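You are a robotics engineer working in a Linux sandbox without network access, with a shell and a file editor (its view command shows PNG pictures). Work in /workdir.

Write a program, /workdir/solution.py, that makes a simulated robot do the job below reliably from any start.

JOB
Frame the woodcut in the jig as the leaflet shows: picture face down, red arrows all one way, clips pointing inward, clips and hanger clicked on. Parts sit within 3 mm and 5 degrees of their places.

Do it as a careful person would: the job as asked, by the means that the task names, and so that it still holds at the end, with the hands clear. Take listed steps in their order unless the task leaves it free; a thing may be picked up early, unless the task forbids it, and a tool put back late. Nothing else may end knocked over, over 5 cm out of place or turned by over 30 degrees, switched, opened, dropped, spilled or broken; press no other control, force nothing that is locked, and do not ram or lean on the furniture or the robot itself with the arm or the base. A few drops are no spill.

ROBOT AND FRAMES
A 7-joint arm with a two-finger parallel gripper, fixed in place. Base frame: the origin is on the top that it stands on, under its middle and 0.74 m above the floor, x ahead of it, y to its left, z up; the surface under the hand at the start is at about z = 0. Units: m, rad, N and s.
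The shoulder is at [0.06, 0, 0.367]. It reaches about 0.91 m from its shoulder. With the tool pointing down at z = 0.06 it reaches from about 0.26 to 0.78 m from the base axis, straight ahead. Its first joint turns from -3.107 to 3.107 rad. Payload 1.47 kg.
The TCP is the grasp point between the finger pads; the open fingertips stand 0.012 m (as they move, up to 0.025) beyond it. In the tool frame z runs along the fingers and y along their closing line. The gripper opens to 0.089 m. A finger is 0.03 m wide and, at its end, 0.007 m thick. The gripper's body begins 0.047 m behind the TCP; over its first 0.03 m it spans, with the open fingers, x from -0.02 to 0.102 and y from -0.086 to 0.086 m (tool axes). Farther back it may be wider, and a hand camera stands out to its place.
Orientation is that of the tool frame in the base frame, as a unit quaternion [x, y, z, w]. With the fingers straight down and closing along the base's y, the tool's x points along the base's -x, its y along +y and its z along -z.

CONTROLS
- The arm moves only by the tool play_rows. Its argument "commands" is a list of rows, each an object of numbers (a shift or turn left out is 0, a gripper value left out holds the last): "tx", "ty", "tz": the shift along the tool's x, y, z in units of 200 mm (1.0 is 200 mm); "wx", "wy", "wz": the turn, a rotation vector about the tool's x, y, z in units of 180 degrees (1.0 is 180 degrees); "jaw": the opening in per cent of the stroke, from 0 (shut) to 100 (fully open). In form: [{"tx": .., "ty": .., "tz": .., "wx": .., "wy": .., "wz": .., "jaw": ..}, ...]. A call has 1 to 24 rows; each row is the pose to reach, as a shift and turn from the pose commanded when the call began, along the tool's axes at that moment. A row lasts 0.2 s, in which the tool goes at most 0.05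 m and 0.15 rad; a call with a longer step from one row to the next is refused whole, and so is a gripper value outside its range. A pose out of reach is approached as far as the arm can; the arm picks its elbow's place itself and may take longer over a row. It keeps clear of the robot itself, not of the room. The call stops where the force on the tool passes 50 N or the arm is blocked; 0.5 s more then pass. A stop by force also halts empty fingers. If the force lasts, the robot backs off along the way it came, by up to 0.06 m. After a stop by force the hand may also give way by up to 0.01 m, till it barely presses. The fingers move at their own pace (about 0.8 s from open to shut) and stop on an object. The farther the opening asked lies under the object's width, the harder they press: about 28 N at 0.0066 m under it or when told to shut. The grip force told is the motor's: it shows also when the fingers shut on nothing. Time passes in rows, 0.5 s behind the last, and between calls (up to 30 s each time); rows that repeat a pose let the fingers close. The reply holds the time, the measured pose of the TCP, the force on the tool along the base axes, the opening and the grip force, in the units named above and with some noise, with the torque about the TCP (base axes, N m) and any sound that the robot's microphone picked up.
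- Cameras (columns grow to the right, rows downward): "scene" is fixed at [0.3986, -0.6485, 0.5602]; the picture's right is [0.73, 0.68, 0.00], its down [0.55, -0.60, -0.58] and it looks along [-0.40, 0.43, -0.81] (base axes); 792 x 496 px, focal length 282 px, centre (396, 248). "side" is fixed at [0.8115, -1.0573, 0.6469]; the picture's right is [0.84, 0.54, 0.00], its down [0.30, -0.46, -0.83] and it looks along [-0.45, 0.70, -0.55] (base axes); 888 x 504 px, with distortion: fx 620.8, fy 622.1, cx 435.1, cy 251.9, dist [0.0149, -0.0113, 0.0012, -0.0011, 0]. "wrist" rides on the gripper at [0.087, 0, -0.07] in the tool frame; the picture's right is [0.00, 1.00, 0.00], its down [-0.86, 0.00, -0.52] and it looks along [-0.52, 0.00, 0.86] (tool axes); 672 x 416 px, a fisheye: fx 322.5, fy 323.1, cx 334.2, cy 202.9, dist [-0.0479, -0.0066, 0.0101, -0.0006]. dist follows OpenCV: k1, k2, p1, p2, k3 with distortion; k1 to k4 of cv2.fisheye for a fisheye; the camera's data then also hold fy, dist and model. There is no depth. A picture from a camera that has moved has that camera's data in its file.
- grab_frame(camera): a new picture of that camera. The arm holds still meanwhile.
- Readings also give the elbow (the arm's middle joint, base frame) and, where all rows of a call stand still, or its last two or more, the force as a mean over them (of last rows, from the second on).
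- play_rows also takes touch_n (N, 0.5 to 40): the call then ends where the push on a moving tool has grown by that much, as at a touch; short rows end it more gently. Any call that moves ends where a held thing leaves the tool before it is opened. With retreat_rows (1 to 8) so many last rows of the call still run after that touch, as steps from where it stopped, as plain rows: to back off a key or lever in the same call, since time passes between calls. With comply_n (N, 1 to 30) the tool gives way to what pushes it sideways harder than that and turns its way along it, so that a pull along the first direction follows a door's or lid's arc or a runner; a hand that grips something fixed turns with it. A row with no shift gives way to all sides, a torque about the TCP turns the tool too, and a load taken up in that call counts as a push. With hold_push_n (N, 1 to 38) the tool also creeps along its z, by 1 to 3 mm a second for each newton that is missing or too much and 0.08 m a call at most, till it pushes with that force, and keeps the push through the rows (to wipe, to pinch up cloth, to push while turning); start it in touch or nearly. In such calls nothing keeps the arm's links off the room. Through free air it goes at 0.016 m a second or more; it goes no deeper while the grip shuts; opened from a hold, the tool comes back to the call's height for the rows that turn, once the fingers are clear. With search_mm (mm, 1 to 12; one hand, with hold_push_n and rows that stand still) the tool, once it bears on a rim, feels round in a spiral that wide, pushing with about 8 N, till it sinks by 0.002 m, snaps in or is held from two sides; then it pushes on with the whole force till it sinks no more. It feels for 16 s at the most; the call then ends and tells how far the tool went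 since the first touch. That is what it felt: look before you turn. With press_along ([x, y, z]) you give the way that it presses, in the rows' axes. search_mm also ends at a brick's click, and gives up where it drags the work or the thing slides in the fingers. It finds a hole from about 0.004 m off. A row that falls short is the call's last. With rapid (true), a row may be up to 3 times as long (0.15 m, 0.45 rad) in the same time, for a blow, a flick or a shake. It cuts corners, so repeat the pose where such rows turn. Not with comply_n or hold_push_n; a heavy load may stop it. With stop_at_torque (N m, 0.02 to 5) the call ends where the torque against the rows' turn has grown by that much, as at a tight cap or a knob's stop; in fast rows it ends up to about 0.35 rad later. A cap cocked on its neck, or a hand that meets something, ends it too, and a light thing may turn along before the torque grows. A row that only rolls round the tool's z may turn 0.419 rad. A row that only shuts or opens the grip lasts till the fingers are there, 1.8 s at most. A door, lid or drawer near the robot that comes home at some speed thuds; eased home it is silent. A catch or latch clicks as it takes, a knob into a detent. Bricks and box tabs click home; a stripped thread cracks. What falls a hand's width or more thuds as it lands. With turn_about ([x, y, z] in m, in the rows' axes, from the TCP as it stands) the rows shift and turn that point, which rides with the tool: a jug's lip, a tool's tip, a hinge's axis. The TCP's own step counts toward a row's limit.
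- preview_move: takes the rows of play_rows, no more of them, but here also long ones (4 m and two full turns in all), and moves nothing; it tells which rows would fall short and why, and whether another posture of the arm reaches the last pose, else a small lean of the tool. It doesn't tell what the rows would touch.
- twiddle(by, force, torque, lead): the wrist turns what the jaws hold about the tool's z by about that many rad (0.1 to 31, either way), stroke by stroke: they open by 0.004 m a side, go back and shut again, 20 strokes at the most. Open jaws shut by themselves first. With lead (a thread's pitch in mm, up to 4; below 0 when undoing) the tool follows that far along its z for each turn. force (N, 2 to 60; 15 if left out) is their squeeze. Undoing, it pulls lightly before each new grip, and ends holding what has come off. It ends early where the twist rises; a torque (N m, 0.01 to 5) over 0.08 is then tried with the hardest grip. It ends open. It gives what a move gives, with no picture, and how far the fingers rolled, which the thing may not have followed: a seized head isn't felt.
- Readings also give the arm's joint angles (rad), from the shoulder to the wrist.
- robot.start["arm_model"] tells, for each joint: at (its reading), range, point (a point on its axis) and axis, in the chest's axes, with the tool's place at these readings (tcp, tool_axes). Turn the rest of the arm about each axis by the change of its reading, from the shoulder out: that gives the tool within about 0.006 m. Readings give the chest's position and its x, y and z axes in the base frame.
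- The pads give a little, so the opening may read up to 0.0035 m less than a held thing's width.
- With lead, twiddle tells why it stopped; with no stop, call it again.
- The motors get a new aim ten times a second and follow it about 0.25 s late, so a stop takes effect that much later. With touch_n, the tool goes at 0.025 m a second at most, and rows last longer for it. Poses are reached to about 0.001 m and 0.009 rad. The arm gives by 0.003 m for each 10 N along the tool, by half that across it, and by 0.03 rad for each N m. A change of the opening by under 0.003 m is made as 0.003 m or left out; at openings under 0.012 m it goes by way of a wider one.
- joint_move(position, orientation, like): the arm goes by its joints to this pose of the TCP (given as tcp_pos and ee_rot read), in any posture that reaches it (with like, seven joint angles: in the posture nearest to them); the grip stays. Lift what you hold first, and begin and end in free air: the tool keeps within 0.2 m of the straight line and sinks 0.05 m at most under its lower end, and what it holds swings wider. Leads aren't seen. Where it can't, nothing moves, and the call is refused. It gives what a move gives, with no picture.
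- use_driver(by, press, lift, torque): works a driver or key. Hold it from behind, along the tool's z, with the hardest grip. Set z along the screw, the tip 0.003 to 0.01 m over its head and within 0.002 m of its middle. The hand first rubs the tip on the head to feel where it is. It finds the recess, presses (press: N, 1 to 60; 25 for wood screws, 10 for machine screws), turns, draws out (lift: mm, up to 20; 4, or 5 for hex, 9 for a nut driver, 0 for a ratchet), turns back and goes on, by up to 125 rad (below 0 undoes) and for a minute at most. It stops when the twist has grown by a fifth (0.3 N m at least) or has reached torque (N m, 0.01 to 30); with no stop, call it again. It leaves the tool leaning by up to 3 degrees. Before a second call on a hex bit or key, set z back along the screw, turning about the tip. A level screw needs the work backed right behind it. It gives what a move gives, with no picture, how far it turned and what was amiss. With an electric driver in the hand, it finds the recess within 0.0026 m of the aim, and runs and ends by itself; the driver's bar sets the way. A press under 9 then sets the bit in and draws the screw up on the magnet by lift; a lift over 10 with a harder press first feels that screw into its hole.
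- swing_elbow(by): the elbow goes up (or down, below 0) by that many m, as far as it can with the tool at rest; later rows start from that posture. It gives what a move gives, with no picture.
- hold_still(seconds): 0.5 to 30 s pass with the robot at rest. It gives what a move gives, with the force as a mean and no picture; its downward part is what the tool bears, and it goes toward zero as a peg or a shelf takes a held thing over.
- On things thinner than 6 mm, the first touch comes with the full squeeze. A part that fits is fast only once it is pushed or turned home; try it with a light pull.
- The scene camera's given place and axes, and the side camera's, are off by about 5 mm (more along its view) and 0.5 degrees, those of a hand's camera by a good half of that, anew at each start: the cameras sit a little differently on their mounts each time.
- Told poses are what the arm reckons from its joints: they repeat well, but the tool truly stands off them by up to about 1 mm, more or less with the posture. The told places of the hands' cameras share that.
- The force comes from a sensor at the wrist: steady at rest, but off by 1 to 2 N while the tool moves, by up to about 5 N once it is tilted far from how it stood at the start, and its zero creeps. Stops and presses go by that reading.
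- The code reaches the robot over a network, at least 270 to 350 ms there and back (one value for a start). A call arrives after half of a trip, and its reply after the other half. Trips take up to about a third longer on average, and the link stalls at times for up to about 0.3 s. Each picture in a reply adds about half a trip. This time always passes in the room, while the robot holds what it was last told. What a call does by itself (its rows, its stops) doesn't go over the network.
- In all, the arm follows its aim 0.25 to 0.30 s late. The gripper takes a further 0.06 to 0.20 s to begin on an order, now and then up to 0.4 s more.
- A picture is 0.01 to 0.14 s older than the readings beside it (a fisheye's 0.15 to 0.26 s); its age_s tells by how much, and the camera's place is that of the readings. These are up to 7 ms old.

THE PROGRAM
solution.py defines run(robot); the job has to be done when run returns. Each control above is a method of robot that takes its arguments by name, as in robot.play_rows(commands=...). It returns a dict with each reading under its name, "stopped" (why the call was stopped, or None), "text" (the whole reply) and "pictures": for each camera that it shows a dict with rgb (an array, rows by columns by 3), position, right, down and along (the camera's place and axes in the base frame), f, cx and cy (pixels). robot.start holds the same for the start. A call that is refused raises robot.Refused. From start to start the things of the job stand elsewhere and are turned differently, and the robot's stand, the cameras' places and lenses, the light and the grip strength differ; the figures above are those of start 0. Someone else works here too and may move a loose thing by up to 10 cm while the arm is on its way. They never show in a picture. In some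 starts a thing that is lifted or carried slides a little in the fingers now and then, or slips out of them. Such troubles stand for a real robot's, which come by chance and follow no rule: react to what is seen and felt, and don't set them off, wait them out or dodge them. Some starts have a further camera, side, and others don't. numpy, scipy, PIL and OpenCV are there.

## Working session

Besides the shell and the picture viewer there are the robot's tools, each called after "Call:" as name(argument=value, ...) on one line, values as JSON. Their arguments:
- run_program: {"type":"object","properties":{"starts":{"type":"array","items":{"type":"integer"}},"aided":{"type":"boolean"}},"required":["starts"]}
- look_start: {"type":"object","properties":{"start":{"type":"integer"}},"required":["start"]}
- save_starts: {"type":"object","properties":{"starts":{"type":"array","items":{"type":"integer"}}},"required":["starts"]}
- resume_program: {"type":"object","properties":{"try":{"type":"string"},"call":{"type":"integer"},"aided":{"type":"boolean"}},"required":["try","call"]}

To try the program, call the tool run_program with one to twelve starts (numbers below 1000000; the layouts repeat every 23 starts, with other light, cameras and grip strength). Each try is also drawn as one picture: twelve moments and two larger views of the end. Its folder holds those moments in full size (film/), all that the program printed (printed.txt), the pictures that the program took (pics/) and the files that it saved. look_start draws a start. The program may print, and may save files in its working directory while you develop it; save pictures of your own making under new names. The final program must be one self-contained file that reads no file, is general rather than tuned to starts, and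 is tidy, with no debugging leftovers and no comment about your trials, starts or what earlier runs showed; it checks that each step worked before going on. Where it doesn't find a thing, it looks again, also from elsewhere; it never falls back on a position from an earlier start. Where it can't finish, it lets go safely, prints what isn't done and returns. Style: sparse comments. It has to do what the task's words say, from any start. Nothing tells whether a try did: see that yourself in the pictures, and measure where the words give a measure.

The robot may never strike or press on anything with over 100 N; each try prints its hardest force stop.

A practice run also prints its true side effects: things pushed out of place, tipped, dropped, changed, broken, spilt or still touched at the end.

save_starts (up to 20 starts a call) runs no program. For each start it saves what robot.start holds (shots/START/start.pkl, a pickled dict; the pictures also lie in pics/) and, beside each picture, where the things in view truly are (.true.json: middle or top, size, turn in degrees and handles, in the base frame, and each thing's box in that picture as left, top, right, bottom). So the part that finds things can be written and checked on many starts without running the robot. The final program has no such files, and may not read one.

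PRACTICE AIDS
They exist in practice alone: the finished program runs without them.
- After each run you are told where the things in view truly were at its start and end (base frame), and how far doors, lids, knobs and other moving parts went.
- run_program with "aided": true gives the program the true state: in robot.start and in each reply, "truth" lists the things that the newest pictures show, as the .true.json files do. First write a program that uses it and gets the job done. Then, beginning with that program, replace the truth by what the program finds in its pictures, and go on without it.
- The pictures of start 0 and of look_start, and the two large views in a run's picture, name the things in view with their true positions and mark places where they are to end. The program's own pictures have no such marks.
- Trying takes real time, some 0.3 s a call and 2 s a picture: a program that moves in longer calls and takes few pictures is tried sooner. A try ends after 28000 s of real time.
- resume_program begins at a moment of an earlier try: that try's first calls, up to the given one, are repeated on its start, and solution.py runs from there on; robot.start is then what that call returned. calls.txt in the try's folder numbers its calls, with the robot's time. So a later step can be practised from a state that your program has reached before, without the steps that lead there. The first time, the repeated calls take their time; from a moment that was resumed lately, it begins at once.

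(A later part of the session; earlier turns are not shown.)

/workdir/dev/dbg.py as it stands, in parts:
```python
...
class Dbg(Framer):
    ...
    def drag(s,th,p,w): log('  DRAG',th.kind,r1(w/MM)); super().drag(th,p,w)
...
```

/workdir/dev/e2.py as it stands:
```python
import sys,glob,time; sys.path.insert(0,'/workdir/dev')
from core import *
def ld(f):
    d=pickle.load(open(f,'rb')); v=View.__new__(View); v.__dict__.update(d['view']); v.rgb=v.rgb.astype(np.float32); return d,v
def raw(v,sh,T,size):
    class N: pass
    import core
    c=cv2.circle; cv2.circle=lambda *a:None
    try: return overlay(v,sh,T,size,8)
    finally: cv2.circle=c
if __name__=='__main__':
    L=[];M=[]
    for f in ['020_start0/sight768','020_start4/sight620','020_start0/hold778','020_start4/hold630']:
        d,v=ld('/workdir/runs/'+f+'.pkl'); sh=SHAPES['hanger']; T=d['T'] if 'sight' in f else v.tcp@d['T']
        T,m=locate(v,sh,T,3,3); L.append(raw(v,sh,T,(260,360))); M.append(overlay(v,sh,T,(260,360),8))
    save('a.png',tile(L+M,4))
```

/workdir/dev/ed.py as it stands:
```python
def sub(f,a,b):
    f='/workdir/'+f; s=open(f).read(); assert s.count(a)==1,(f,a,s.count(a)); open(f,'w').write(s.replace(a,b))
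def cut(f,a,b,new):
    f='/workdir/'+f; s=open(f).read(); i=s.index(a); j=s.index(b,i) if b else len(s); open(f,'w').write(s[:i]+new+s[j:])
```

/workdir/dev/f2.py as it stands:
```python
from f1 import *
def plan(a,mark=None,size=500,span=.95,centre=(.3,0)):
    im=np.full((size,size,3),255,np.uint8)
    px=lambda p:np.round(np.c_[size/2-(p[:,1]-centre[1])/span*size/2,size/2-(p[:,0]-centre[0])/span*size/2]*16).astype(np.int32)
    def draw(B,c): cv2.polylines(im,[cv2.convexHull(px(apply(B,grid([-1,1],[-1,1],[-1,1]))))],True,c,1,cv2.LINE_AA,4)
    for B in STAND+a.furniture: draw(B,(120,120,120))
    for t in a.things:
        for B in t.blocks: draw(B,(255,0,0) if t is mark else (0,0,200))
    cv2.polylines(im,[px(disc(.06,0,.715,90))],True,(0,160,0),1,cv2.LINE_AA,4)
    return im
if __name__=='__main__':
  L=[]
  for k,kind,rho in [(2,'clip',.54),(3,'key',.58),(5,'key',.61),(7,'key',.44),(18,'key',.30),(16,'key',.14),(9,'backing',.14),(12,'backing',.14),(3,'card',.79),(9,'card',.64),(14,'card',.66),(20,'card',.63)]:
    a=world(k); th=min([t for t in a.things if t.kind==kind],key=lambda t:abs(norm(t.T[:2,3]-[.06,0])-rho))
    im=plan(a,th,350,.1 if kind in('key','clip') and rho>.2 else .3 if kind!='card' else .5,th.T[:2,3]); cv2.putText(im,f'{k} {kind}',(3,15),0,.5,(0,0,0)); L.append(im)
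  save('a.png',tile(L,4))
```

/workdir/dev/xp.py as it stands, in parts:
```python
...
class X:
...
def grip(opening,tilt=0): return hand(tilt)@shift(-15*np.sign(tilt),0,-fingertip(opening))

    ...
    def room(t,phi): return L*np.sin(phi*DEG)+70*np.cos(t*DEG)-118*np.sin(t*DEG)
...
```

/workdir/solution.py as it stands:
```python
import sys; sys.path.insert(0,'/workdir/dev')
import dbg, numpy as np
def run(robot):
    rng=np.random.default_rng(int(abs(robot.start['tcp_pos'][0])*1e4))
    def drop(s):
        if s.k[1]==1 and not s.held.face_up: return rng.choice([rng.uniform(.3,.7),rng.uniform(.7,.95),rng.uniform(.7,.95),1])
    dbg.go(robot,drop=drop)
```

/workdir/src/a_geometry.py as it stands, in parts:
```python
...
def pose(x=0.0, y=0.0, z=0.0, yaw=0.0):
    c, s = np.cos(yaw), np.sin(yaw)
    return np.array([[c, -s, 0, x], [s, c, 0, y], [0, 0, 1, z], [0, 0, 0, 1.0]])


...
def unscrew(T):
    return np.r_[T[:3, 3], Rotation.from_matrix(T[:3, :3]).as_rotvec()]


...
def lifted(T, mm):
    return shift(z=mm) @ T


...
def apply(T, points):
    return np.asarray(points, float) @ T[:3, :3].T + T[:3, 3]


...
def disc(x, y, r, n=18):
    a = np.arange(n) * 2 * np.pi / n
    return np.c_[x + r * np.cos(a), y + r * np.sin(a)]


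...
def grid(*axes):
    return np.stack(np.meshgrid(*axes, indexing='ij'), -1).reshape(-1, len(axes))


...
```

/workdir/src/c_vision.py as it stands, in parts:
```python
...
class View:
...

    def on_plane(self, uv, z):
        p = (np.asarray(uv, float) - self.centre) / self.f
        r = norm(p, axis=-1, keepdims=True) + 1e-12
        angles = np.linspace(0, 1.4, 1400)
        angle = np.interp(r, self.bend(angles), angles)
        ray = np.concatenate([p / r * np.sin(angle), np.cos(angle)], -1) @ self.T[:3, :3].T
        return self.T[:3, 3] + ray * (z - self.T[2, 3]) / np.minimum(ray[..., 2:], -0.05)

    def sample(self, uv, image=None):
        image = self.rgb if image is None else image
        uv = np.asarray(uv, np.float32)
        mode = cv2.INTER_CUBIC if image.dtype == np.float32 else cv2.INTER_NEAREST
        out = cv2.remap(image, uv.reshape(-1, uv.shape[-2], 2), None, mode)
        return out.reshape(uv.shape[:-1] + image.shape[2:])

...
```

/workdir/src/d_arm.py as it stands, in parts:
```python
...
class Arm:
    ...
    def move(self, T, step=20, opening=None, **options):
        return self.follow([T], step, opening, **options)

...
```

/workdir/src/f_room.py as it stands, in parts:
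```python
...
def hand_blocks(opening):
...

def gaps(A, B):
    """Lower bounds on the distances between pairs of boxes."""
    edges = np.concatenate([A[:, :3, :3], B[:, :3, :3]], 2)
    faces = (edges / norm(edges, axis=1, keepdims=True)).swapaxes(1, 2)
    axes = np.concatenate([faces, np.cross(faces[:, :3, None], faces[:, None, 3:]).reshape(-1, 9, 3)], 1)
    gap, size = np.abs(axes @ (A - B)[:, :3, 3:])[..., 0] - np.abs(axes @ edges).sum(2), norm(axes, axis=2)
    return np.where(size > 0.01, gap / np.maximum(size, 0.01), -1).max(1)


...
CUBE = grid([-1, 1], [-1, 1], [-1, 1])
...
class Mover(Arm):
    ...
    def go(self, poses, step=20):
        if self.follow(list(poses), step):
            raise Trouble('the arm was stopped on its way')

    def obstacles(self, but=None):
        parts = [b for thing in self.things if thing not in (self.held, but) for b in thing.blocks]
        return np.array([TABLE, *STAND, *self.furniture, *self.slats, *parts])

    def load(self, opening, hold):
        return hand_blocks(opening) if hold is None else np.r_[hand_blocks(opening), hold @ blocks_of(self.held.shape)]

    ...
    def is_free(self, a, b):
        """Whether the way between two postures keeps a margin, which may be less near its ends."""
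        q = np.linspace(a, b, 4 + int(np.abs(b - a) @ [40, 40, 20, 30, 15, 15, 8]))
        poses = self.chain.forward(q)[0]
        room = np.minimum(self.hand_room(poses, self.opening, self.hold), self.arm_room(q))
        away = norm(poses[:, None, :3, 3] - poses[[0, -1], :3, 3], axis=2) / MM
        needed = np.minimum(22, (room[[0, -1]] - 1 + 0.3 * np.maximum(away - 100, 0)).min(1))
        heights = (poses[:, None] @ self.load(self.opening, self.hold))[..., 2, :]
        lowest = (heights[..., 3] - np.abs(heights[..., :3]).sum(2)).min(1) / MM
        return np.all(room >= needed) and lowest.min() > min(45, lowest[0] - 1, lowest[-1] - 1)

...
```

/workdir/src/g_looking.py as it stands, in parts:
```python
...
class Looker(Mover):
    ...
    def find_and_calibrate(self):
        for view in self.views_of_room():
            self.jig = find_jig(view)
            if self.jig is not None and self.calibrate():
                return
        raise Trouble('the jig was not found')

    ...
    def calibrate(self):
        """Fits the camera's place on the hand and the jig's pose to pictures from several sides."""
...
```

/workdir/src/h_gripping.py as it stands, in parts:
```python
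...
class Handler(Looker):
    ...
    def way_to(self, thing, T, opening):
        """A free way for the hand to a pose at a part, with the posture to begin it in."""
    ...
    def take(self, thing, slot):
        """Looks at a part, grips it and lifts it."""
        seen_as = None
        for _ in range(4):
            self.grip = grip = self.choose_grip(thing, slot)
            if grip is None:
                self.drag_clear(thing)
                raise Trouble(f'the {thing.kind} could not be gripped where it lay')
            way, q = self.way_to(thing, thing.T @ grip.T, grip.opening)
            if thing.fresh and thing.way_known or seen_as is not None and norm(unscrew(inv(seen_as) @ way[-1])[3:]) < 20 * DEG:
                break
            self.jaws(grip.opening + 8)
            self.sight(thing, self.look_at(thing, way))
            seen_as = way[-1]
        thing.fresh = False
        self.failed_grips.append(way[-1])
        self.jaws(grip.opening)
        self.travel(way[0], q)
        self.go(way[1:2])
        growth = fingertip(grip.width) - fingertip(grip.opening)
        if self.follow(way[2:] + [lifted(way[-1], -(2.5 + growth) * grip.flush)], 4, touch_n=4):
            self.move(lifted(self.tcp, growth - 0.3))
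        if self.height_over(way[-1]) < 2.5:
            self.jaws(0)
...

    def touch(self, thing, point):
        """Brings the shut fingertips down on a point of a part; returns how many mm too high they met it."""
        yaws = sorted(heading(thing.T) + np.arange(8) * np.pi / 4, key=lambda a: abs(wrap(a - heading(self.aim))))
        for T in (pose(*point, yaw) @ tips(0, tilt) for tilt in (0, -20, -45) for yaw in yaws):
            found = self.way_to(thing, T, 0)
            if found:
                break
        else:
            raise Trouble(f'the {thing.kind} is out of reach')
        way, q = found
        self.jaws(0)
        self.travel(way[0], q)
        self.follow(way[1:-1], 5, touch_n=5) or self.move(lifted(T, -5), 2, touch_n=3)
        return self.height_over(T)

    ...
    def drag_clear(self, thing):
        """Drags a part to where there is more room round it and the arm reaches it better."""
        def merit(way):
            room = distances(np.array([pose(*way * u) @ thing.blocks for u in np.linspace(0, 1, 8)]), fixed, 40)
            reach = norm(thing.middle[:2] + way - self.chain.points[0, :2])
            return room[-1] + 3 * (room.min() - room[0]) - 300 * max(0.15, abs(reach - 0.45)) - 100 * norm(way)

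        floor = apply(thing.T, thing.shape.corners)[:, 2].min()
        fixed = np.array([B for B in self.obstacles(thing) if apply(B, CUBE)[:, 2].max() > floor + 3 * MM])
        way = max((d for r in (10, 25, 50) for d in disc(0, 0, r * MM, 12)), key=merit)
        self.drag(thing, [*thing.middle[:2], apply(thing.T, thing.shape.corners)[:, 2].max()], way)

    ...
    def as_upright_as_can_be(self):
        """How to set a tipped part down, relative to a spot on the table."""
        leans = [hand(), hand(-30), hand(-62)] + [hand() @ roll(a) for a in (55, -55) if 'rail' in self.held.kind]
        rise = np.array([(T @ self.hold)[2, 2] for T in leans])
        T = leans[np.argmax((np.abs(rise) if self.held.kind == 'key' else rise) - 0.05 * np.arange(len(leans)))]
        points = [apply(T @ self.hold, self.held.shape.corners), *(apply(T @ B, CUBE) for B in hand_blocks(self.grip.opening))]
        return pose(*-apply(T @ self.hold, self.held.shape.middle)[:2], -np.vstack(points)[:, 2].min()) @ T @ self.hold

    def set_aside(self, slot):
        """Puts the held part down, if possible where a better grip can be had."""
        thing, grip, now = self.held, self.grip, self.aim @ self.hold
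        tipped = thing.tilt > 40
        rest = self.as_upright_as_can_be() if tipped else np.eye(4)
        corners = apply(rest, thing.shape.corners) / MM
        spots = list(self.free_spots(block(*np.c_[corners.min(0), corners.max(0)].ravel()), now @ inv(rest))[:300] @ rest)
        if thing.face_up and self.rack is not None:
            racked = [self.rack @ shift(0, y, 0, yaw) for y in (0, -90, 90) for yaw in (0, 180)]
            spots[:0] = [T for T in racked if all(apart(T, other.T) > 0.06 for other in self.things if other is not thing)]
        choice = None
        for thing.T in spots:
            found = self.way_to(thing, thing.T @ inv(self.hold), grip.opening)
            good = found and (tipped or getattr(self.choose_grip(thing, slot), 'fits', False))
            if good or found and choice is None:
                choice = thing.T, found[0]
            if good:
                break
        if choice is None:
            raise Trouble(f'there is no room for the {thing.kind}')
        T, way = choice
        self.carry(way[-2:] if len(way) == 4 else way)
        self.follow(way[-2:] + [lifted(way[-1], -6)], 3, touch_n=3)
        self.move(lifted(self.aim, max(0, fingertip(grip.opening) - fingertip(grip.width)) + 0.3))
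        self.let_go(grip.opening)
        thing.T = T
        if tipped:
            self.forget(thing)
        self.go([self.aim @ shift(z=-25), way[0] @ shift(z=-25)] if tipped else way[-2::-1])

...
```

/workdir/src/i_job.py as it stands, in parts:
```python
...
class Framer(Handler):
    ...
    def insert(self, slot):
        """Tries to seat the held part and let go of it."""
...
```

```bash
cd /workdir; cat src/i_job.py; cat dev/dbg.py; cat dev/sm.py dev/ed.py dev/core.py
```

```text
# The job


def offset(thing, slot):
    """How far a part is from a place: in mm across, in mm up and in degrees."""
    turn = wrap(heading(thing.T) - heading(slot), np.pi if thing.kind in ('key', 'pane', 'mount') else 2 * np.pi)
    return apart(thing.T, slot) / MM, (thing.T - slot)[2, 3] / MM, max(abs(turn) / DEG, 180 * thing.face_up)


class Framer(Handler):
    """Puts the parts into the jig, one after the other."""

    def check_hold(self):
        """Measures how the part sits in the fingers, where it may have slid; returns the picture."""
        def fit(start):
            def place(x):
                return screw([x[0], x[1], x[2], 0, x[3], 0]) @ start

            x, _ = fit_edges([(view, shape, lambda x: inv(self.mount) @ place(x), ())],
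                             (2 * MM, 0.5 * MM, MM, 1 * DEG), (3, 2, 2, 1.5))
            return agreement([view], shape, [view.tcp @ place(x) @ pose(*shape.middle)], 0)[0], place(x * [1, 0, 1, 1])

        view, shape = self.look(), self.held.shape
        self.check_held()
        score, hold = fit(self.hold)
        if not shape.small:
            pads = shift(z=fingertip(self.opening) - 5)
            slides = grid(np.arange(-8, 9) * MM, [0], np.arange(-1, 9) * MM, [0], np.arange(-30, 31) * DEG, [0])
            holds = all_moved(pads, slides) @ inv(pads) @ self.hold
            other = fit(holds[agreement([view], shape, view.tcp @ holds @ pose(*shape.middle), 1).argmax()])
            hold = other[1] if other[0] > 1.15 * score else hold
        self.hold = hold
        return view

    def feel_in(self, T, slack):
        """Feels round for the way in if the part has met a rim; tells whether it is in."""
        if self.height_over(T) > slack:
            self.follow([self.aim] * 3, hold_push_n=10, search_mm=3)
        return self.height_over(T) < slack or 'snap' in self.heard

    def insert_rail(self, slot):
        def at(y, z):
            return slot @ shift(0, y, z) @ inv(self.hold)

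        # A short rail comes down just outside the mitres and then closes them.
        outside = -3 if self.held.kind == 'short rail' else 0
        self.move(at(outside, (inv(slot) @ self.aim @ self.hold)[2, 3] / MM))
        self.follow([at(outside, 11), at(-0.4, 11), at(-0.4, -3)], 3, touch_n=14)
        if self.height_over(at(0, 0)) > 3:
            return False
        self.let_go(30)
        return True

    def insert_key(self, slot):
        T = slot @ inv(self.hold)
        self.move(lifted(T, self.height_over(T)))
        self.move(T, 2, touch_n=3)
        if not self.feel_in(T, 8):
            return False
        self.let_go(self.opening + 8)
        return True

    def insert_sheet(self, slot):
        T = self.seat(self.held, slot, self.hold)
        self.move(lifted(T, self.height_over(T)))
        self.move(T, 2, touch_n=3)
        if self.height_over(T) > 2.5:
            return False
        self.let_go(66)
        return True

    def insert_snap(self, slot):
        T = slot @ inv(self.hold)
        self.move(lifted(T, self.height_over(T)))
        self.move(lifted(T, 13))
        self.move(lifted(T, -2), 2, touch_n=3)
        if not self.feel_in(T, 4.5):
            return False
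        self.push(24)
        self.let_go(self.opening + (9 if self.held.kind == 'clip' else 5))
        return True

    def push(self, force):
        """Pushes down with that force, and eases off."""
        self.move(lifted(self.aim, max(0, self.height_over(self.aim))))
        self.move(lifted(self.aim, -4 - 0.35 * force), 1, touch_n=force)
        self.move(lifted(self.aim, max(0, self.height_over(self.aim))))

    def insert(self, slot):
        """Tries to seat the held part and let go of it."""
        kind = self.held.kind
        method = (self.insert_sheet if kind in SHEETS else self.insert_rail if 'rail' in kind
                  else self.insert_key if kind == 'key' else self.insert_snap)
        for nudge in ((0, 0), (0, 0.8), (0, -0.8), (1, 0), (-1, 0)):
            T = self.seat(self.held, slot, self.hold)
            way = [lifted(T, z) for z in range(22 if kind in PINS else 12, 60, 3)]
            way = [way[np.argmax(self.hand_room(way, self.opening, self.hold) > 5)], T]
            if apart(self.aim, way[0]) > 10 * MM:
                self.carry(way)
            else:
                self.move(lifted(self.aim, -self.height_over(way[0])))
            view, aim = self.check_hold(), slot
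            if (self.aim @ self.hold)[2, 2] < np.cos(25 * DEG) or not self.can_fit(self.held, slot, self.hold):
                break
            if kind in PINS:
                pins, match = locate(view, PINS[kind], slot, 2.5, 0, [(self.held.shape, view.tcp @ self.hold)])
                aim = pose(*(pins - slot)[:3, 3]) @ slot if match > 0.3 and apart(pins, slot) < 3 * MM else slot
            if method(aim @ shift(*nudge)):
                self.move(lifted(self.aim, 35))
                return True
        self.move(lifted(self.aim, 10))
        return False

    def overview(self):
        self.jaws(STROKE)
        poses = [self.jig @ shift(20 * np.cos(yaw * DEG), 0, 130, yaw) @ hand() for yaw in (0, 180)]
        self.travel(min(poses, key=lambda T: self.posture([T])[1]))
        return self.look()

    def seen_in_place(self, thing, view, slot):
        others = [(JIG, self.jig)] + [(other.shape, other.T) for other in self.things if other.fitted and other is not thing]
        T, match = locate(view, thing.shape, slot, 5, 8 if thing.shape.small else 2, others)
        across, _, turn = offset(Thing(thing.kind, T), slot)
        return match > 0.25 and across < 2.8 and turn < 4.8

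    def check_rails(self):
        """Until the keys lock them, rails can be knocked out of place."""
        view = self.overview()
        for rail in [thing for thing in self.things if thing.fitted]:
            if not self.seen_in_place(rail, view, rail.T):
                self.forget(rail)

    def press_home(self, thing, slot):
        """Presses a part that lies at its place home; tells whether it is down."""
        top = thing.shape.prisms[0][2] if thing.kind in SHEETS else thing.shape.corners[:, 2].max()
        points = [[0, 0, top]]
        if thing.kind in SHEETS:
            end = np.sign(apply(inv(slot), self.aim[:3, 3])[0])
            points = [[45 * MM * k, 14 * MM * k, top] for k in (end, -end)]
        for point in apply(slot, points):
            height = self.touch(thing, point)
            if thing.kind not in SHEETS:
                before = self.tcp
                self.push(20 if thing.kind == 'key' else 33)
                height += self.height_over(before)
            self.move(lifted(self.aim, 35))
            if not -2 < height < 1.6:
                return False
        return True

    def finish(self, thing, step):
        """Completes and checks a step whose part has been let go at its place."""
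        thing.T = slot = self.slot(step)
        try:
            done = 'rail' in thing.kind or 'snap' in self.heard or self.press_home(thing, slot) or 'snap' in self.heard
            if done and thing.shape.small and 'snap' not in self.heard:
                self.jaws(40)
                done = self.seen_in_place(thing, self.look_at(thing, [self.aim]), slot)
        except (Trouble, self.robot.Refused):
            done = False
        if not done:
            self.forget(thing)
            raise Trouble(f'the {thing.kind} does not sit right')
        thing.step, self.lost = step, [other for other in self.lost if other.kind in self.missing()]

    def lost_part(self, kind, slot):
        """Like finds, but a sheet that isn't seen round the frame may have fallen right into it."""
        foci = [thing.T for thing in self.lost[::-1] if thing.kind == kind][:3]
        finds = self.finds(kind, foci)
        yield next(finds, (0, None))
        if kind in SHEETS and foci and apart(foci[0], slot) < 0.05:
            sheet = Thing(kind, slot)
            if self.press_home(sheet, slot):
                yield 1, sheet
            self.jaws(STROKE)
        yield from finds

    def fit(self, step, attempt):
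        """One try at a step."""
        kind, slot, self.heard = STEPS[step][0], self.slot(step), ''
        while kind in self.missing():
            self.jaws(STROKE)
            self.search(kind, self.lost_part(kind, slot))
        loose = [thing for thing in self.things if thing.kind == kind and not thing.fitted]
        for thing, other in ((thing, other) for thing in loose for other in self.open_steps() if STEPS[other][0] == kind):
            across, up, turn = offset(thing, self.slot(other))
            if across < 2 and turn < 4.5 and thing.tilt < 3 and up < (13 if kind == 'key' else 3.5):
                return self.finish(thing, other)
        thing = min(loose, key=lambda thing: (apart(thing.T, self.jig) > 0.12, thing.tilt < 3,
                                              not getattr(self.choose_grip(thing, slot), 'fits', False)))
        across, _, turn = offset(thing, slot)
        if kind in SHEETS and across < 20 and turn < 12 and attempt % 4:
            return self.ease_in(thing, slot)
        self.take(thing, slot)
        if self.grip.fits and thing.face_up:
            self.turn_over()
        elif not self.grip.fits:
            self.set_aside(slot)
        else:
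            self.finish(thing, step) if self.insert(slot) else self.set_aside(slot)
            if all('rail' in other.kind for other in self.things if other.fitted):
                self.check_rails()

    def ease_in(self, sheet, slot):
        """Drags a sheet that hangs on the rails by its higher end, till it drops in."""
        slot = slot @ shift(yaw=180 * (abs(wrap(heading(sheet.T) - heading(slot))) > 2))
        points = grid([-50, 50], [-20, 20], [3]) * MM
        point = points[apply(sheet.T, points)[:, 2].argmax()]
        way = (apply(slot, point) - apply(sheet.T, point))[:2]
        self.drag(sheet, apply(sheet.T, point), way * (1 + MM / norm(way)))

    def recover(self, trouble, slot):
        """Leaves the hand empty and clear of the work."""
        if self.held is not None and not isinstance(trouble, Slipped):
            try:
                return self.set_aside(slot)
            except Slipped:
                pass
            except (Trouble, self.robot.Refused):
                with suppress(Slipped):
                    self.move(lifted(self.aim, -self.aim[2, 3] / MM), 5, touch_n=3)
        if self.held is not None:
            thing = self.held
            self.let_go(self.opening + 8 * (self.opening > 2))
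            self.forget(thing)
        rise = max(0, 100 - self.aim[2, 3] / MM)
        way = max(([lifted(self.aim @ shift(z=-back), z) for z in (0, rise / 2, rise)] for back in (0, 40, 80)),
                  key=lambda way: min(1, self.hand_room(way[1:], self.opening).min()))
        self.follow(way)

    def work(self):
        self.find_and_calibrate()
        self.survey()
        for kind in self.missing():
            with suppress(Trouble):
                self.search(kind, self.finds(kind, []))
        self.assemble()

    def assemble(self):
        attempts, began = [0] * len(STEPS), {}
        while self.open_steps():
            step = self.open_steps()[0]
            attempts[step] += 1
            if attempts[step] > 24 or self.state['t'] > began.setdefault(step, self.state['t']) + 2000:
                raise Trouble(f'the {STEPS[step][0]} could not be fitted')
            try:
                self.fit(step, attempts[step])
            except (Trouble, self.robot.Refused) as trouble:
                print(f'{trouble}; trying again')
                self.recover(trouble, self.slot(step))
        view = self.overview()
        for thing in self.things:
            if thing.kind not in SHEETS and not self.seen_in_place(thing, view, thing.T):
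                print(f'A {thing.kind} could not be seen in its place at the end.')


def run(robot):
    framer = Framer(robot)
    try:
        framer.work()
        print('The woodcut is framed.')
    except (Trouble, robot.Refused) as trouble:
        print(f'Stopped: {trouble}. Not fitted:', ', '.join(STEPS[step][0] for step in framer.open_steps()))
"""Development wrapper: logs to log.txt, checkpoints before each try at a step, can inject drops."""
import sys,time,traceback,copy; sys.path.insert(0,'/workdir/dev')
import core
from core import *
from xp import true_things,NAMES
class Spy:
    def __init__(s,r,n=0): s.r=r; s.n=n; s.start=r.start; s.Refused=r.Refused; s.truth=r.start.get('truth'); s.t=0
    def __getattr__(s,name):
        def f(**k):
            s.n+=1; o=getattr(s.r,name)(**k); s.t=o.get('t',s.t)
            if name=='grab_frame': s.truth=o.get('truth')
            st=o.get('stopped')
            if o.get('heard'): log('    heard',o['heard'])
            if st and 'as much as was asked' not in st and 'left the tool' not in st: log('    STOP',name,st[:90])
            return o
        return f
LOG=None; A=None; SHOTS=[]; DROP=None
def log(*a): print(f'[{A.robot.n} {A.robot.t:.0f}s]' if A else '',*a,file=LOG,flush=True)
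def r1(v): return np.round(v,1).tolist()
def truth_near(kind,T,r=.03):
    m=apply(T,SHAPES[kind].middle); L=[(norm(t['centre']-m),t) for t in A.robot.truth or [] if NAMES.get(t['name'])==kind]
    if not L or min(l[0] for l in L)>r: return 'true-' if kind!='hanger' and A.robot.truth else ''
    t=min(L,key=lambda l:l[0])[1]; e=np.r_[(apply(inv(T),t['centre'])-SHAPES[kind].middle)/MM,wrap(t['yaw']+90*(kind=='clip')-heading(T)/DEG,180 if kind in TWO_FACED else 360)]
    return f'true{r1(e)} tilt{t["tilt"]}/{Thing(kind,T).tilt:.0f}'
_locate=core.locate
def spy_locate(view,shape,T,*a,**k):
    o=_locate(view,shape,T,*a,**k); spy_locate.last.append(o)
    for kind,p in PINS.items():
        if p is shape: log('  pins',round(float(o[1]),2),r1(six(inv(T)@o[0])[:2])); shot(view,shape,o[0],'pins')
    return o
spy_locate.last=[]; core.locate=spy_locate
def shot(view,shape,T,tag):
    try:
        im=overlay(view,shape,T,(180,180)); cv2.putText(im,f'{A.robot.n} {tag}',(2,12),0,.4,(255,255,0)); SHOTS.append(im)
    except Exception: pass
def keep(tag,s,kind,T):
    d={k:v for k,v in s.view.__dict__.items() if k!='edges'}; d['rgb']=d['rgb'].astype(np.uint8)
    pickle.dump(dict(view=d,kind=kind,T=T,mount=s.mount,jig=s.jig,truth=s.robot.truth,opening=s.opening),open(f'{tag}{s.robot.n}.pkl','wb'))
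class Dbg(Framer):
    def look(s):
        s.view=super().look(); return s.view
    def calibrate(s):
        o=super().calibrate(); log('cal',o,r1(six(s.trim))); return o
    def note_things(s,V):
        n=len(s.things); super().note_things(V); log('noted',len(V),'views',[(t.kind,r1(six(inv(s.jig)@t.T)[[0,1,2,5]]),truth_near(t.kind,t.T)) for t in s.things[n:]] if len(V)==1 else len(s.things),'missing',s.missing())
    def sight(s,th,v):
        T=th.T; spy_locate.last=[]
        keep('sight',s,th.kind,T)
        try: super().sight(th,v)
        finally:
            log('  sight',th.kind,[round(float(m),2) for _,m in spy_locate.last],'moved',r1(six(inv(T)@th.T)[[0,1,2,5]]),'UP'*int(th.face_up),truth_near(th.kind,th.T)); shot(v,th.shape,th.T,'sight')
    def take(s,th,slot):
        super().take(th,slot); g=s.grip; log('  took',th.kind,'tilt',round(np.degrees(np.arccos(-g.T[2,2]))),'w',g.width,r1(s.opening),'fits',g.fits,'short',r1(six(inv(s.hold)@inv(g.T))[2]),'part tilt',round(th.tilt))
    def check_hold(s):
        H=s.hold; v=super().check_hold(); T=v.tcp@s.hold; keep('hold',s,s.held.kind,H)
        log('  hold',s.held.kind,r1(six(s.hold@inv(H))[[0,2,4]]),'o',r1(s.opening),truth_near(s.held.kind,T)); shot(v,s.held.shape,T,'hold'); return v
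    def height_over(s,T):
        h=super().height_over(T); fr=sys._getframe(1)
        import linecache; line=linecache.getline(fr.f_code.co_filename,fr.f_lineno)
        if fr.f_code.co_name not in('take','insert','push') and 'lifted' not in line and 'return self.height_over(T) < slack' not in line: log('   height',fr.f_code.co_name,r1(h))
        return h
    def seen_in_place(s,th,v,slot):
        spy_locate.last=[]; o=super().seen_in_place(th,v,slot); T,m=spy_locate.last[0]
        log('  inplace',th.kind,o,round(float(m),2),r1(six(inv(slot)@T)[[0,1,5]]),truth_near(th.kind,slot))
        if not o: shot(v,th.shape,T,'NOT'); keep('not',s,th.kind,slot)
        return o
    def carry(s,way):
        s.fell_back=False; s.carrying=True
        try: super().carry(way)
        finally: s.carrying=False
        if s.fell_back: log('  carry FELL BACK')
    def go(s,poses,step=20):
        poses=list(poses)
        if DROP and getattr(s,'carrying',False) and not s.fell_back:
            u=DROP(s)
            if u is not None:
                if u>=1: super().go(poses,step); s.jaws(s.opening+6)
                else:
                    k=max(1,int(u*len(poses))); path=poses[:k+3]; rows=[T for A_,B in zip([s.aim,*path],path) for T in between(A_,B,step*MM)]
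                    if len(rows)>3: Arm.follow(s,rows[:-3],step+1); rows=rows[-3:]
                    Arm.follow(s,rows,step+1,opening=s.opening+10)
                log('  DROPPED at',round(u,2),r1(six(inv(s.jig)@s.tcp@s.hold)[:3])); raise Slipped('dropped for practice')
        super().go(poses,step)
    def travel(s,*a): s.fell_back=True; return super().travel(*a)
    def views_round(s,*a):
        s.vs=super().views_round(*a); return s.vs
    def examine(s,kind,focus,close=False):
        t=time.time(); c,th=super().examine(kind,focus,close)
        pickle.dump(dict(close=close,white=s.white,kind=kind,focus=focus,jig=s.jig,furniture=s.furniture,slats=s.slats,things=[(t.kind,t.T,t.step) for t in s.things],truth=s.robot.truth,views=[{k:(x.astype(np.uint8) if k=='rgb' else x) for k,x in v.__dict__.items() if k!='edges'} for v in s.vs]),open(f'exam{s.robot.n}.pkl','wb'))
        log('  EXAMINE'+'*'*close,kind,round(float(c),2),*((r1(six(inv(s.jig)@th.T)[:3]),'tilt',round(th.tilt),'off',round(apart(th.T,focus)/MM),'UP'*int(th.face_up),truth_near(kind,th.T)) if th else ()))
        if th: shot(s.vs[0],th.shape,th.T,f'exam {c:.2f}')
        return c,th
    def set_aside(s,*a): super().set_aside(*a); log('  set aside')
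    def drag(s,th,p,w): log('  DRAG',th.kind,r1(w/MM)); super().drag(th,p,w)
    def turn_over(s,*a): super().turn_over(*a); log('  turned')
    def recover(s,*a): log('  TROUBLE',sys.exc_info()[1]); return super().recover(*a)
    def fit(s,step,attempt):
        d={k:v for k,v in s.__dict__.items() if k not in('robot','view','state','vs')}; d['n']=s.robot.n; pickle.dump(d,open(f'ck{s.robot.n}.pkl','wb'))
        log('STEP' if attempt==1 else ' again',step,STEPS[step][0],attempt); s.k=step,attempt
        if STOP and STOP(s): raise KeyboardInterrupt
        super().fit(step,attempt)
def go(robot,resume=None,drop=None,stop=None,setup=None):
    global LOG,A,DROP,STOP
    LOG=open('log.txt','w'); SHOTS.clear(); DROP=drop; STOP=stop
    if resume:
        d=pickle.load(open(resume,'rb')); A=Dbg.__new__(Dbg); A.__dict__.update(d); A.robot=Spy(robot,d['n']); A.state=robot.start
    else: A=Dbg(Spy(robot))
    t=time.time(); A.k=0; core.print=lambda *a:log('PRINT',*a) if 'again' not in a[0] else None
    try:
        if setup: setup(A)
        A.assemble() if resume else A.work(); log('DONE')
    except KeyboardInterrupt: log('stopped for practice')
    except Exception: log(traceback.format_exc()); print(traceback.format_exc()[-100:])
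    print('end',A.k,A.robot.n,A.robot.t,round(time.time()-t))
    for k in range(0,len(SHOTS),40): save(f'./fits{k//40}.png',tile(SHOTS[k:k+40],8))
# one line for each step that wasn't plain
import sys,re,glob
for d in sorted(glob.glob('/workdir/runs/'+sys.argv[1]+'*')):
    print('==',d.split('/')[-1]); line=''; odd=False
    def flush():
        if odd: print(line[:int(sys.argv[2]) if len(sys.argv)>2 else 900])
    for l in open(d+'/log.txt'):
        m=re.match(r'\[(\d+) (\d+)s\] +(.*)',l)
        if not m: continue
        n,t=m[1],m[3].strip(); w=t.split(); a=''
        tr=re.search(r'true\[(.*?)\] tilt(\d+)/(\d+)',t); bad=''
        if tr:
            e=[float(x) for x in tr[1].split(',')]; t0,t1=int(tr[2]),int(tr[3])
            if max(map(abs,e[:3]))>(2 if w[0]!='inplace' else 2.5) or min(abs(t0-t1),abs(180-t0-t1))>4 or t1<30 and abs(e[3])>4: bad='!'+tr[0].replace(' ','')[4:]
        elif 'true-' in t and w[0] in('sight','EXAMINE','EXAMINE*'): bad='!none'
        if w[0]=='STEP': flush(); line=f'{n} S{" ".join(w[1:-1])}:'; odd=False
        elif w[0]=='again': line+=f' |{n}'
        elif w[0]=='DROPPED': a='drop'+w[2]
        elif w[0]=='TROUBLE': a='' if 'practice' in t else 'SLIP' if 'slipped' in t else 'T('+t[8:60].replace('the ','')+')'
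        elif w[0].startswith('EXAMINE'):
            x=re.search(r' (\d\.\d+)(?: \[(.*?)\] tilt (\d+))?',t); p=[round(float(v)) for v in x[2].split(',')] if x[2] else ''
            a=f'e{"*"*(w[0][-1]=="*")}{x[1]}'+(f'@{p[0]},{p[1]},{p[2]}t{x[3]}' if p and (float(x[1])>.1) and (w[0][-1]=='*' or w[1] not in('key','clip','hanger')) else '')+(bad if float(x[1])>.1 else '')
        elif w[0]=='set': line+=' aside'
        elif w[0]=='DRAG': a='DRAG'
        elif w[0]=='STOP' and 'it sank' not in t: a='STOP('+t[25:85]+')'
        elif w[0]=='heard' and w[1]!='snap': a=t
        elif w[0]=='inplace' and ('False' in t or bad): a=t.replace(' ','')
        elif w[0] in('hold','sight') and bad: a=w[0]+bad
        elif w[0]=='hold':
            x=[float(v) for v in re.search(r'\[(.*?)\]',t)[1].split(',')]
            if max(map(abs,x))>2.2: a='slid'+str(x).replace(' ','')
        elif w[0]=='height' and abs(float(w[2]))>2.5 and w[1]!='press_home': a='h'+w[2]
        elif w[0]=='noted' and "missing []" not in t or w[0]=='cal' and w[1]=='False': a=t
        elif w[0] in('PRINT','DONE','Traceback','stopped'): a=f'{t}@{n},{m[2]}s'
        if a: line+=' '+a; odd=True
    flush()
    tail=open(d+'/log.txt').read().strip().split('\n')[-1]
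    if not tail.startswith('['): print(tail)
def sub(f,a,b):
    f='/workdir/'+f; s=open(f).read(); assert s.count(a)==1,(f,a,s.count(a)); open(f,'w').write(s.replace(a,b))
def cut(f,a,b,new):
    f='/workdir/'+f; s=open(f).read(); i=s.index(a); j=s.index(b,i) if b else len(s); open(f,'w').write(s[:i]+new+s[j:])
import glob,os
for _f in sorted(glob.glob('/workdir/src/[a-z]_*.py')): exec(compile(open(_f).read(),_f,'exec'))
import pickle
np.set_printoptions(precision=2,suppress=True,linewidth=170)
def save(n,a): cv2.imwrite(n if '/' in n else '/workdir/v/'+n,np.ascontiguousarray(np.clip(a,0,255).astype(np.uint8)[...,::-1]) if a.ndim==3 else a)
def overlay(view, shape, T, size=(600,400), pad=14,others=()):
    _,uv,_=model_edges(view,shape,inv(view.T)@T,[(s,inv(view.T)@U) for s,U in others])
    h, w = view.rgb.shape[:2]
    lo = np.clip(uv.min(0) - pad, 0, [w - 20, h - 20]).astype(int); hi = np.clip(uv.max(0) + pad, 20, [w, h]).astype(int)
    scale = min(size[0] / (hi[0] - lo[0]), size[1] / (hi[1] - lo[1]))
    a = cv2.resize(view.rgb[lo[1]:hi[1], lo[0]:hi[0]], None, fx=scale, fy=scale, interpolation=cv2.INTER_CUBIC).clip(0, 255).astype(np.uint8)
    for p in (uv - lo + 0.5) * scale - 0.5: cv2.circle(a, tuple(np.round(p * 16).astype(int).tolist()), 16, (0, 255, 0), -1, cv2.LINE_AA, 4)
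    o = np.zeros((size[1], size[0], 3), np.uint8); a = a[:size[1], :size[0]]; o[:a.shape[0], :a.shape[1]] = a
    return o
def tile(L,n):
    L=list(L)
    while len(L)%n: L.append(L[0]*0)
    return np.vstack([np.hstack(L[k:k+n]) for k in range(0,len(L),n)])
def six(T):
    v=unscrew(T); return np.r_[v[:3]/MM,v[3:]/DEG]
def tcp_of(s):
    T=pose(*s['tcp_pos']); T[:3,:3]=Rotation.from_quat(s['ee_rot']).as_matrix(); return T
```

```bash
cd /workdir; cat > dev/build.py <<'EOF'
import glob,re,sys
s=''.join(open(f).read() for f in sorted(glob.glob('/workdir/src/[a-z]_*.py')))
s=re.sub(r'\n{4,}','\n\n\n',s)
s=re.sub(r'(\n# [A-Z][a-z ]+\n)\n\n',r'\1\n',s)
out=sys.argv[1] if len(sys.argv)>1 else '/workdir/solution.py'
open(out,'w').write(s)
compile(s,out,'exec')
print(len(s.split('\n')),'lines; longest',max(map(len,s.split('\n'))))
names=set(re.findall(r'^\s*def (\w+)',s,re.M))|set(re.findall(r'^([A-Z_]+) =',s,re.M))
print('unused:',[n for n in names if len(re.findall(r'\b'+n+r'\b',s))<2])
EOF
python dev/build.py /tmp/sol.py; python dev/sm.py 023 1500; cat dev/m8.py
```

```text
1856 lines; longest 130
unused: ['on_plane', 'run']
== 023_start16
64 S0 long rail: drop0.75 |78 e0.45@1,-34,0t0
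106 S1 long rail: drop0.45 |120 e0.5@-66,-228,-9t0
152 S2 short rail: drop1.0 |167 e0.17@86,1,0t0
178 S3 short rail: drop0.51 |192 e0.45@26,-140,-9t0 inplaceshortrailFalse0.23[0.2,-0.2,1.0]true[0.6,0.5,0.8,0.3]tilt0/0 |220 e0.25@-86,0,0t0
231 S4 key: drop0.87 |247 e0.01 e0.39 e*0.48@203,5,-4t90 aside |289 e0.38 e*0.31@190,-31,-9t0
341 S5 key: drop0.56 |355 e0.38 e*0.31@92,-107,-9t0
401 S6 key: drop0.76 |412 e0.44 e*0.36@-146,-17,-9t0
457 S7 key: drop1.0 |474 e0.44 e*0.38@217,-77,-9t0
522 S8 pane: drop1.0 |537 e0.25@2,0,16t4 DRAG |555 e0.55@0,0,10t0
578 S9 mount: drop0.48 |592 e0.37@-129,10,19t11 T(there is no room for mount) |611 e0.33@-130,10,19t11 T(there is no room for mount) |632 e0.31@-130,9,18t11 T(there is no room for mount) |653 e0.28@-130,10,19t11 T(there is no room for mount) |674 e0.32@-129,10,18t11 T(there is no room for mount) |695 e0.3@-130,10,19t11 T(there is no room for mount) |716 e0.22@-130,10,19t11 T(there is no room for mount) |737 e0.49@-131,10,19t11 T(there is no room for mount) |758 e0.25@-131,10,19t11 T(there is no room for mount) |779 e0.36@-131,10,19t11 T(there is no room for mount) |800 e0.43@-132,10,18t11 T(there is no room for mount) |821 e0.37@-132,10,19t11 T(there is no room for mount) |842 e0.38@-132,10,18t11 T(there is no room for mount) |863 e0.4@-132,10,18t11 T(there is no room for mount) |884 e0.26@-132,11,19t11 aside |907 h8.4
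998 S11 backing: drop0.9 |1013 e0.24@1,-85,3t20 aside |1034
1061 S12 clip: drop0.79 |1078 e0.63 e*0.71@-17,-117,-9t0
1116 S13 clip: drop0.6 |1131 e0.46 e*0.47@6,-7,20t0 h6.2
1168 S14 clip: drop1.0 |1182 e0.4 e*0.36@86,0,25t20 aside |1212
1233 S15 clip: drop0.77 |1251 e0.74 e*0.63@-169,-46,-9t0 h6.0
1288 S16 hanger: drop0.84 |1304 e0.24 e*0.21@11,28,30t173 T(hanger is not seen as it was) |1328 e0.24 e*0.23@11,28,30t173 T(hanger is not seen as it was) |1352 e0.23 e*0.24@11,28,30t173 T(hanger is not seen as it was) |1376 e0.25 e*0.2@12,28,30t173 T(hanger is not seen as it was) |1400 e0.23 e*0.23@11,28,30t173 T(hanger is not seen as it was) |1424 e0.22 e*0.23@12,28,30t173 T(hanger is not seen as it was) |1448 e0.22 e*0.22@11,28,30t173 T(hanger is not seen as it was) |1472 e0.24 e*0.24@11,28,30t172 T(hanger is not seen as it was) |1496 e0.21 e*0.23@12,28,30t173 T(hanger is not seen as it was) |1520 e0.25 e*0.21@11,28,25t8 aside |1550 DONE@1575,3298s
== 023_start3
69 S0 long rail: drop1.0 |84 e0.31@0,-40,0t0
95 S1 long rail: drop0.77 |109 e0.4@46,-210,-9t0
140 S2 short rail: drop0.71 |154 e0.28@151,21,-2t13 aside |176
197 S3 short rail: drop1.0 |213 e0.18@-85,-1,14t18 aside |236 inplaceshortrailFalse0.2[0.6,-0.3,0.3]true[0.0,-0.2,0.9,-0.1]tilt0/0 |257 e0.21@-87,0,0t0
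268 S4 key: drop0.74 |284 e0.19 e*0.15@89,46,22t0
328 S5 key: drop1.0 |343 e0.19 e*0.29@83,-38,10t0
374 S6 key: drop0.91 |389 e0.0 e0.35 e*0.22@-196,34,0t90 aside |433 e0.32 e*0.22@-114,132,-1t88 aside |468 e0.24 e*0.21@-105,140,-9t0
523 S7 key: drop0.73 |534 e0.36 e*0.32@-157,20,-6t83![0.5,1.1,0.3,5.0]tilt90/83 aside |571 e0.22 e*0.18@-112,140,-9t0
620 S8 pane: drop0.71 |634 e0.24@-58,1,25t15 aside |657
687 S9 mount: drop0.6 |701 e0.37@-126,20,16t18 aside |723 SLIP |738 e0.39@34,-89,1t17 DRAG h-5.6 T(mount could not be gripped where it lay) |757 e0.39@34,-89,1t18 DRAG h-5.2 T(mount could not be gripped where it lay) |776 e0.34@34,-89,1t18 DRAG h-5.6 T(mount could not be gripped where it lay) |795 e0.37@34,-89,1t18 DRAG h-4.7 T(mount could not be gripped where it lay) |814 e0.4@34,-89,1t18 DRAG h-5.2 T(mount could not be gripped where it lay) |833 e0.38@34,-89,1t18 DRAG h-5.0 T(mount could not be gripped where it lay) |852 e0.39@34,-89,1t18 DRAG h-5.5 T(mount could not be gripped where it lay) |871 e0.36@34,-89,1t18 DRAG h-5.2 T(mount could not be gripped where it lay) |890 e0.37@34,-89,1t18 DRAG h-5.5 T(mount could not be gripped where it lay) |909 e0.37@34,-89,1t18 DRAG h-5.8 T(mount could not be gripped where it lay) |928 e0.36@34,-89,1t18 DRAG h-5.7 T(mount could not be gripped where it lay) |947 e0.37@34,-89,1t18 DRAG h-5.3 T(mount could not be gripped where it lay) |966 e0.35@34,-89,1t18 DRAG h-5.4 T(mount could not be gripped where it lay) |985 e0.36@34,-89,1t18 DRAG h-5.2 T(mount could not be gripped where it lay) |1004 e0.38@34,-89,1t18 DRAG h-5.8 T(mount could not be gripped where it lay) |1023 e0.36@34,-89,1t18 DRAG h-5.2 T(mount could not be gripped where it lay) |1042 e0.38@34,-89,1t18 DRAG h-5.4 T(mount could not be gripped where it lay) |1061 e0.4@34,-89,1t18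 DRAG h-5.5 T(mount could not be gripped where it lay) |1080 e0.36@34,-89,1t18 DRAG h-4.6 T(mount could 
core.Trouble: the mount could not be fitted
# dry run of carry planning with a mock arm
from f1 import *
from f2 import plan
class Mock(Framer):
    def follow(s,poses,step=20,opening=None,**o):
        path=[T for A,B in zip([s.aim,*poses],poses) for T in between(A,B,step*MM)]
        w=s.chain.track(s.joints,path); s.trace=path
        s.put(poses[-1],w[-1] if w is not None else s.joints,opening); s.rows+=len(path)
    def put(s,T,q,opening=None):
        s.aim=T; s.state=dict(s.state,tcp_pos=T[:3,3],ee_rot=Rotation.from_matrix(T[:3,:3]).as_quat()); s.state['joint angles']=q
        if opening is not None: s.state['opening']=(opening or s.w)*MM
    def swing(s,T,q): s.put(T,q); s.swung=True
    def look(s): pass
    def sight(s,*a): pass
    def choose_grip(s,*a):
        g=super().choose_grip(*a)
        if g and s.held is None: s.w=g.width
        return g
    def carry(s,way):
        s.swung=False; s.rows=0; t=time.time(); super().carry(way); s.notes.append((s.held.kind,s.swung,s.rows,time.time()-t))
        if not s.swung: s.paths.append(np.array([(T@s.hold)[:3,3] for T in s.trace]))
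    def insert(s,slot):
        T=s.seat(s.held,slot,s.hold); way=[lifted(T,z) for z in range(12,60,3)]; way=[way[np.argmax(s.hand_room(way,s.opening,s.hold)>5)],T]
        s.carry(way); s.held=s.hold=None; s.move(lifted(s.aim,40)); return True
    def seen_in_place(s,*a): return True
    def push(s,f): pass
    def height_over(s,T): return 0
    def missing(s): return []
L=[]
for k in map(int,sys.argv[1:]):
    a=world(k,Mock); a.notes=[]; a.paths=[]; a.rows=0; im=plan(a,None,500,.5,a.jig[:2,3]+[.05,0]); t=time.time(); err=''
    try:
        for st,(kind,slot) in enumerate(STEPS[:-1]):
            for i in range(4):
                a.fit(st,1)
                if st not in a.open_steps(): break
            else: err+=' stuck '+kind
    except Trouble as e: err=str(e)
    print(k,round(time.time()-t),'s fell back',[n[0] for n in a.notes if n[1]],'rows',np.percentile([n[2] for n in a.notes],[50,100]),'max z',round(max(p[:,2].max() for p in a.paths)/MM),err)
    for p in a.paths:
        c=a.jig[:2,3]+[.05,0]; uv=np.c_[250-(p[:,1]-c[1])*500,250-(p[:,0]-c[0])*500].astype(int)
        for u,v,z in zip(uv,uv[1:],p[:,2]): cv2.line(im,tuple(u.tolist()),tuple(v.tolist()),(int(min(255,z*4000)),int(max(0,200-z*4000)),0))
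    L.append(im)
save('a.png',tile(L[:6],3))
```

```bash
cd /workdir; tail -32 runs/023_start16/log.txt | cut -c1-200; ls runs/023_start16 | grep -v pkl; ls runs/023_start16/film; cat dev/e4.py
```

```text
[1495 3133s]   TROUBLE the hanger is not seen as it was
[1496 3135s]  again 16 hanger 10
[1506 3154s]   EXAMINE hanger 0.21 [10.9, 28.4, 24.8] tilt 6 off 0  
[1515 3175s]   EXAMINE* hanger 0.23 [11.5, 28.2, 30.0] tilt 173 off 1  
[1519 3187s]   sight hanger [0.6] moved [0.3, -0.2, 0.0, -0.1]  
[1519 3187s]   TROUBLE the hanger is not seen as it was
[1520 3189s]  again 16 hanger 11
[1530 3208s]   EXAMINE hanger 0.25 [11.6, 28.2, 29.8] tilt 173 off 0  
[1539 3232s]   EXAMINE* hanger 0.21 [10.8, 28.4, 25.0] tilt 8 off 1  
[1545 3251s]   took hanger tilt 0 w 10.1 10.0 fits False short -0.3 part tilt 8
[1550 3261s]   set aside
[1550 3261s]  again 16 hanger 12
[1554 3265s]   sight hanger [0.55] moved [-0.4, 0.0, 0.0, -0.5]  
[1560 3275s]   took hanger tilt 0 w 10.1 10.0 fits True short 0.2 part tilt 0
[1563 3279s]   hold hanger [-0.2, 0.1, -0.4] o 10.0 
[1563 3279s]   pins 0.52 [0.4, 0.1]
[1566 3285s]    height feel_in 1.9
[1568 3289s]     heard snap
[1575 3298s]   inplace clip True 0.76 [1.2, -0.4, -0.2] true[0.3, -0.2, 0.8, 0.3] tilt0/0
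[1575 3298s]   inplace key True 0.87 [-0.2, 0.7, -0.1] true[0.0, 1.0, 1.3, 0.3] tilt0/0
[1575 3298s]   inplace long rail True 0.42 [0.0, 0.3, -0.5] true[0.7, -0.2, 0.8, 0.3] tilt0/0
[1575 3298s]   inplace long rail True 0.48 [1.1, -0.7, -0.0] true[-0.3, 0.2, 0.8, 0.3] tilt0/0
[1575 3298s]   inplace short rail True 0.41 [0.9, 0.1, -0.1] true[0.2, -0.5, 0.8, 0.3] tilt0/0
[1575 3298s]   inplace short rail True 0.55 [-0.1, -0.6, -0.1] true[0.6, 0.5, 0.8, 0.3] tilt0/0
[1575 3298s]   inplace key True 0.75 [0.1, 0.1, 0.7] true[1.4, -0.2, 1.3, 0.3] tilt0/0
[1575 3298s]   inplace key True 0.87 [0.5, 0.6, -2.0] true[-0.2, 0.0, 1.3, -1.7] tilt0/0
[1575 3298s]   inplace key True 0.76 [0.2, -0.1, 1.4] true[1.6, 0.1, 1.3, 1.3] tilt0/0
[1575 3298s]   inplace clip True 0.84 [1.2, -0.1, -0.7] true[0.6, -0.7, 0.8, 0.3] tilt0/0
[1575 3298s]   inplace clip True 0.8 [0.3, -0.2, 2.4] true[0.9, 1.3, 0.8, 2.3] tilt0/0
[1575 3298s]   inplace clip True 0.74 [0.5, 0.7, -3.1] true[1.2, -0.6, 0.8, -1.7] tilt0/0
[1575 3298s]   inplace hanger True 0.67 [-0.0, -0.3, -1.0] 
[1575 3298s] DONE
calls.txt
film
film.png
fits0.png
fits1.png
fits2.png
log.txt
pics
printed.txt
solution.py
00_0s.png
01_76s.png
02_155s.png
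03_311s.png
04_612s.png
05_843s.png
06_1158s.png
07_1432s.png
08_1954s.png
09_2662s.png
10_2954s.png
11_3298s.png
from e1 import *
from e2 import raw
L=[]
for n in sys.argv[2:]:
    a,d,V=load(glob.glob(f'/workdir/runs/{sys.argv[1]}*/exam{n}.pkl')[0]); c,th=a.examine(d['kind'],d['focus'])
    for v in V[:2]:
        im=np.vstack([raw(v,th.shape,th.T,(150,150)),overlay(v,th.shape,th.T,(150,150),8)]); cv2.putText(im,f'{n} {c:.2f} t{th.tilt:.0f}',(2,12),0,.4,(255,255,0)); L.append(im)
save('a.png',tile(L,10))
```

```bash
cd /workdir/dev; cat > /tmp/p.py <<'EOF'
from ed import *
H='src/h_gripping.py'
sub(H,"""            if thing.fresh and thing.way_known or seen_as is not None and norm(unscrew(inv(seen_as) @ way[-1])[3:]) < 20 * DEG:""",
"""            if thing.fresh or seen_as is not None and norm(unscrew(inv(seen_as) @ way[-1])[3:]) < 20 * DEG:""")
sub(H,"""        thing.fresh = False
        self.failed_grips""","""        thing.fresh, grip.fits = False, grip.fits and thing.way_known
        self.failed_grips""")
sub(H,"def touch(self, thing, point):","def touch(self, thing, point, depth=5):")
sub(H,"self.move(lifted(T, -5), 2, touch_n=3)\n        return","self.move(lifted(T, -depth), 2, touch_n=3)\n        return")
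sub(H,"            self.touch(thing, point)\n","            self.touch(thing, point, point[2] / MM)\n")
cut(H,"        floor = apply(thing.T, thing.shape.corners)","    def height_over","""        heights = apply(thing.T, thing.shape.corners)[:, 2]
        fixed = np.array([B for B in self.obstacles(thing) if apply(B, CUBE)[:, 2].max() > heights.min() + 3 * MM])
        way = max((d for r in (10, 25, 50) for d in disc(0, 0, r * MM, 12)), key=merit)
        solid = apply(thing.T, grid([0], [-23, 23], [0]) * MM) if thing.kind == 'mount' else [thing.middle]
        self.drag(thing, [*min(solid, key=lambda point: point[2])[:2], heights.max()], way)

""")
sub(H,"""            return room[-1] + 3 * (room.min() - room[0]) - 300 * max(0.15, abs(reach - 0.45)) - 100 * norm(way)
""","""            return (room[-1] + 3 * (room.min() - room[0]) - 300 * max(0.15, abs(reach - 0.45)) - 100 * norm(way)
                    + 2 * self.random.normal())
""")
cut(H,"        points = [apply(T @ self.hold, self.held.shape.corners), *(","    def set_aside","""        T, shape = T @ self.hold, self.held.shape
        return pose(*-apply(T, shape.middle)[:2], -apply(T, shape.corners)[:, 2].min()) @ T

""")
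sub(H,"""            found = self.way_to(thing, thing.T @ inv(self.hold), grip.opening)
""","""            T = thing.T @ inv(self.hold)
            found = self.way_to(thing, pose(z=max(0, -bottom(T @ hand_blocks(grip.opening)))) @ T, grip.opening)
""")
F='src/f_room.py'
sub(F,"""def gaps(A, B):""",'''def bottom(boxes):
    """The height of the lowest point of some boxes, or of each row of them."""
    return (boxes[..., 2, 3] - np.abs(boxes[..., 2, :3]).sum(-1)).min(-1)


def gaps(A, B):''')
sub(F,"""        heights = (poses[:, None] @ self.load(self.opening, self.hold))[..., 2, :]
        lowest = (heights[..., 3] - np.abs(heights[..., :3]).sum(2)).min(1) / MM
""","""        lowest = bottom(poses[:, None] @ self.load(self.opening, self.hold)) / MM
""")
cut('src/c_vision.py',"    def on_plane","    def sample","")
sub('src/g_looking.py',"""            if self.jig is not None and self.calibrate():
                return
""","""            with suppress(Trouble):
                if self.jig is not None and self.calibrate():
                    return
""")
EOF
PYTHONPATH=. python /tmp/p.py; grep -n on_plane *.py | head; cat > ../solution.py <<'EOF'
import sys; sys.path.insert(0,'/workdir/dev')
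import dbg
def run(robot): dbg.go(robot,resume='/workdir/runs/023_start3/ck738.pkl',stop=lambda s:s.k[0]>=11)
EOF
```

```text
(no output)
```

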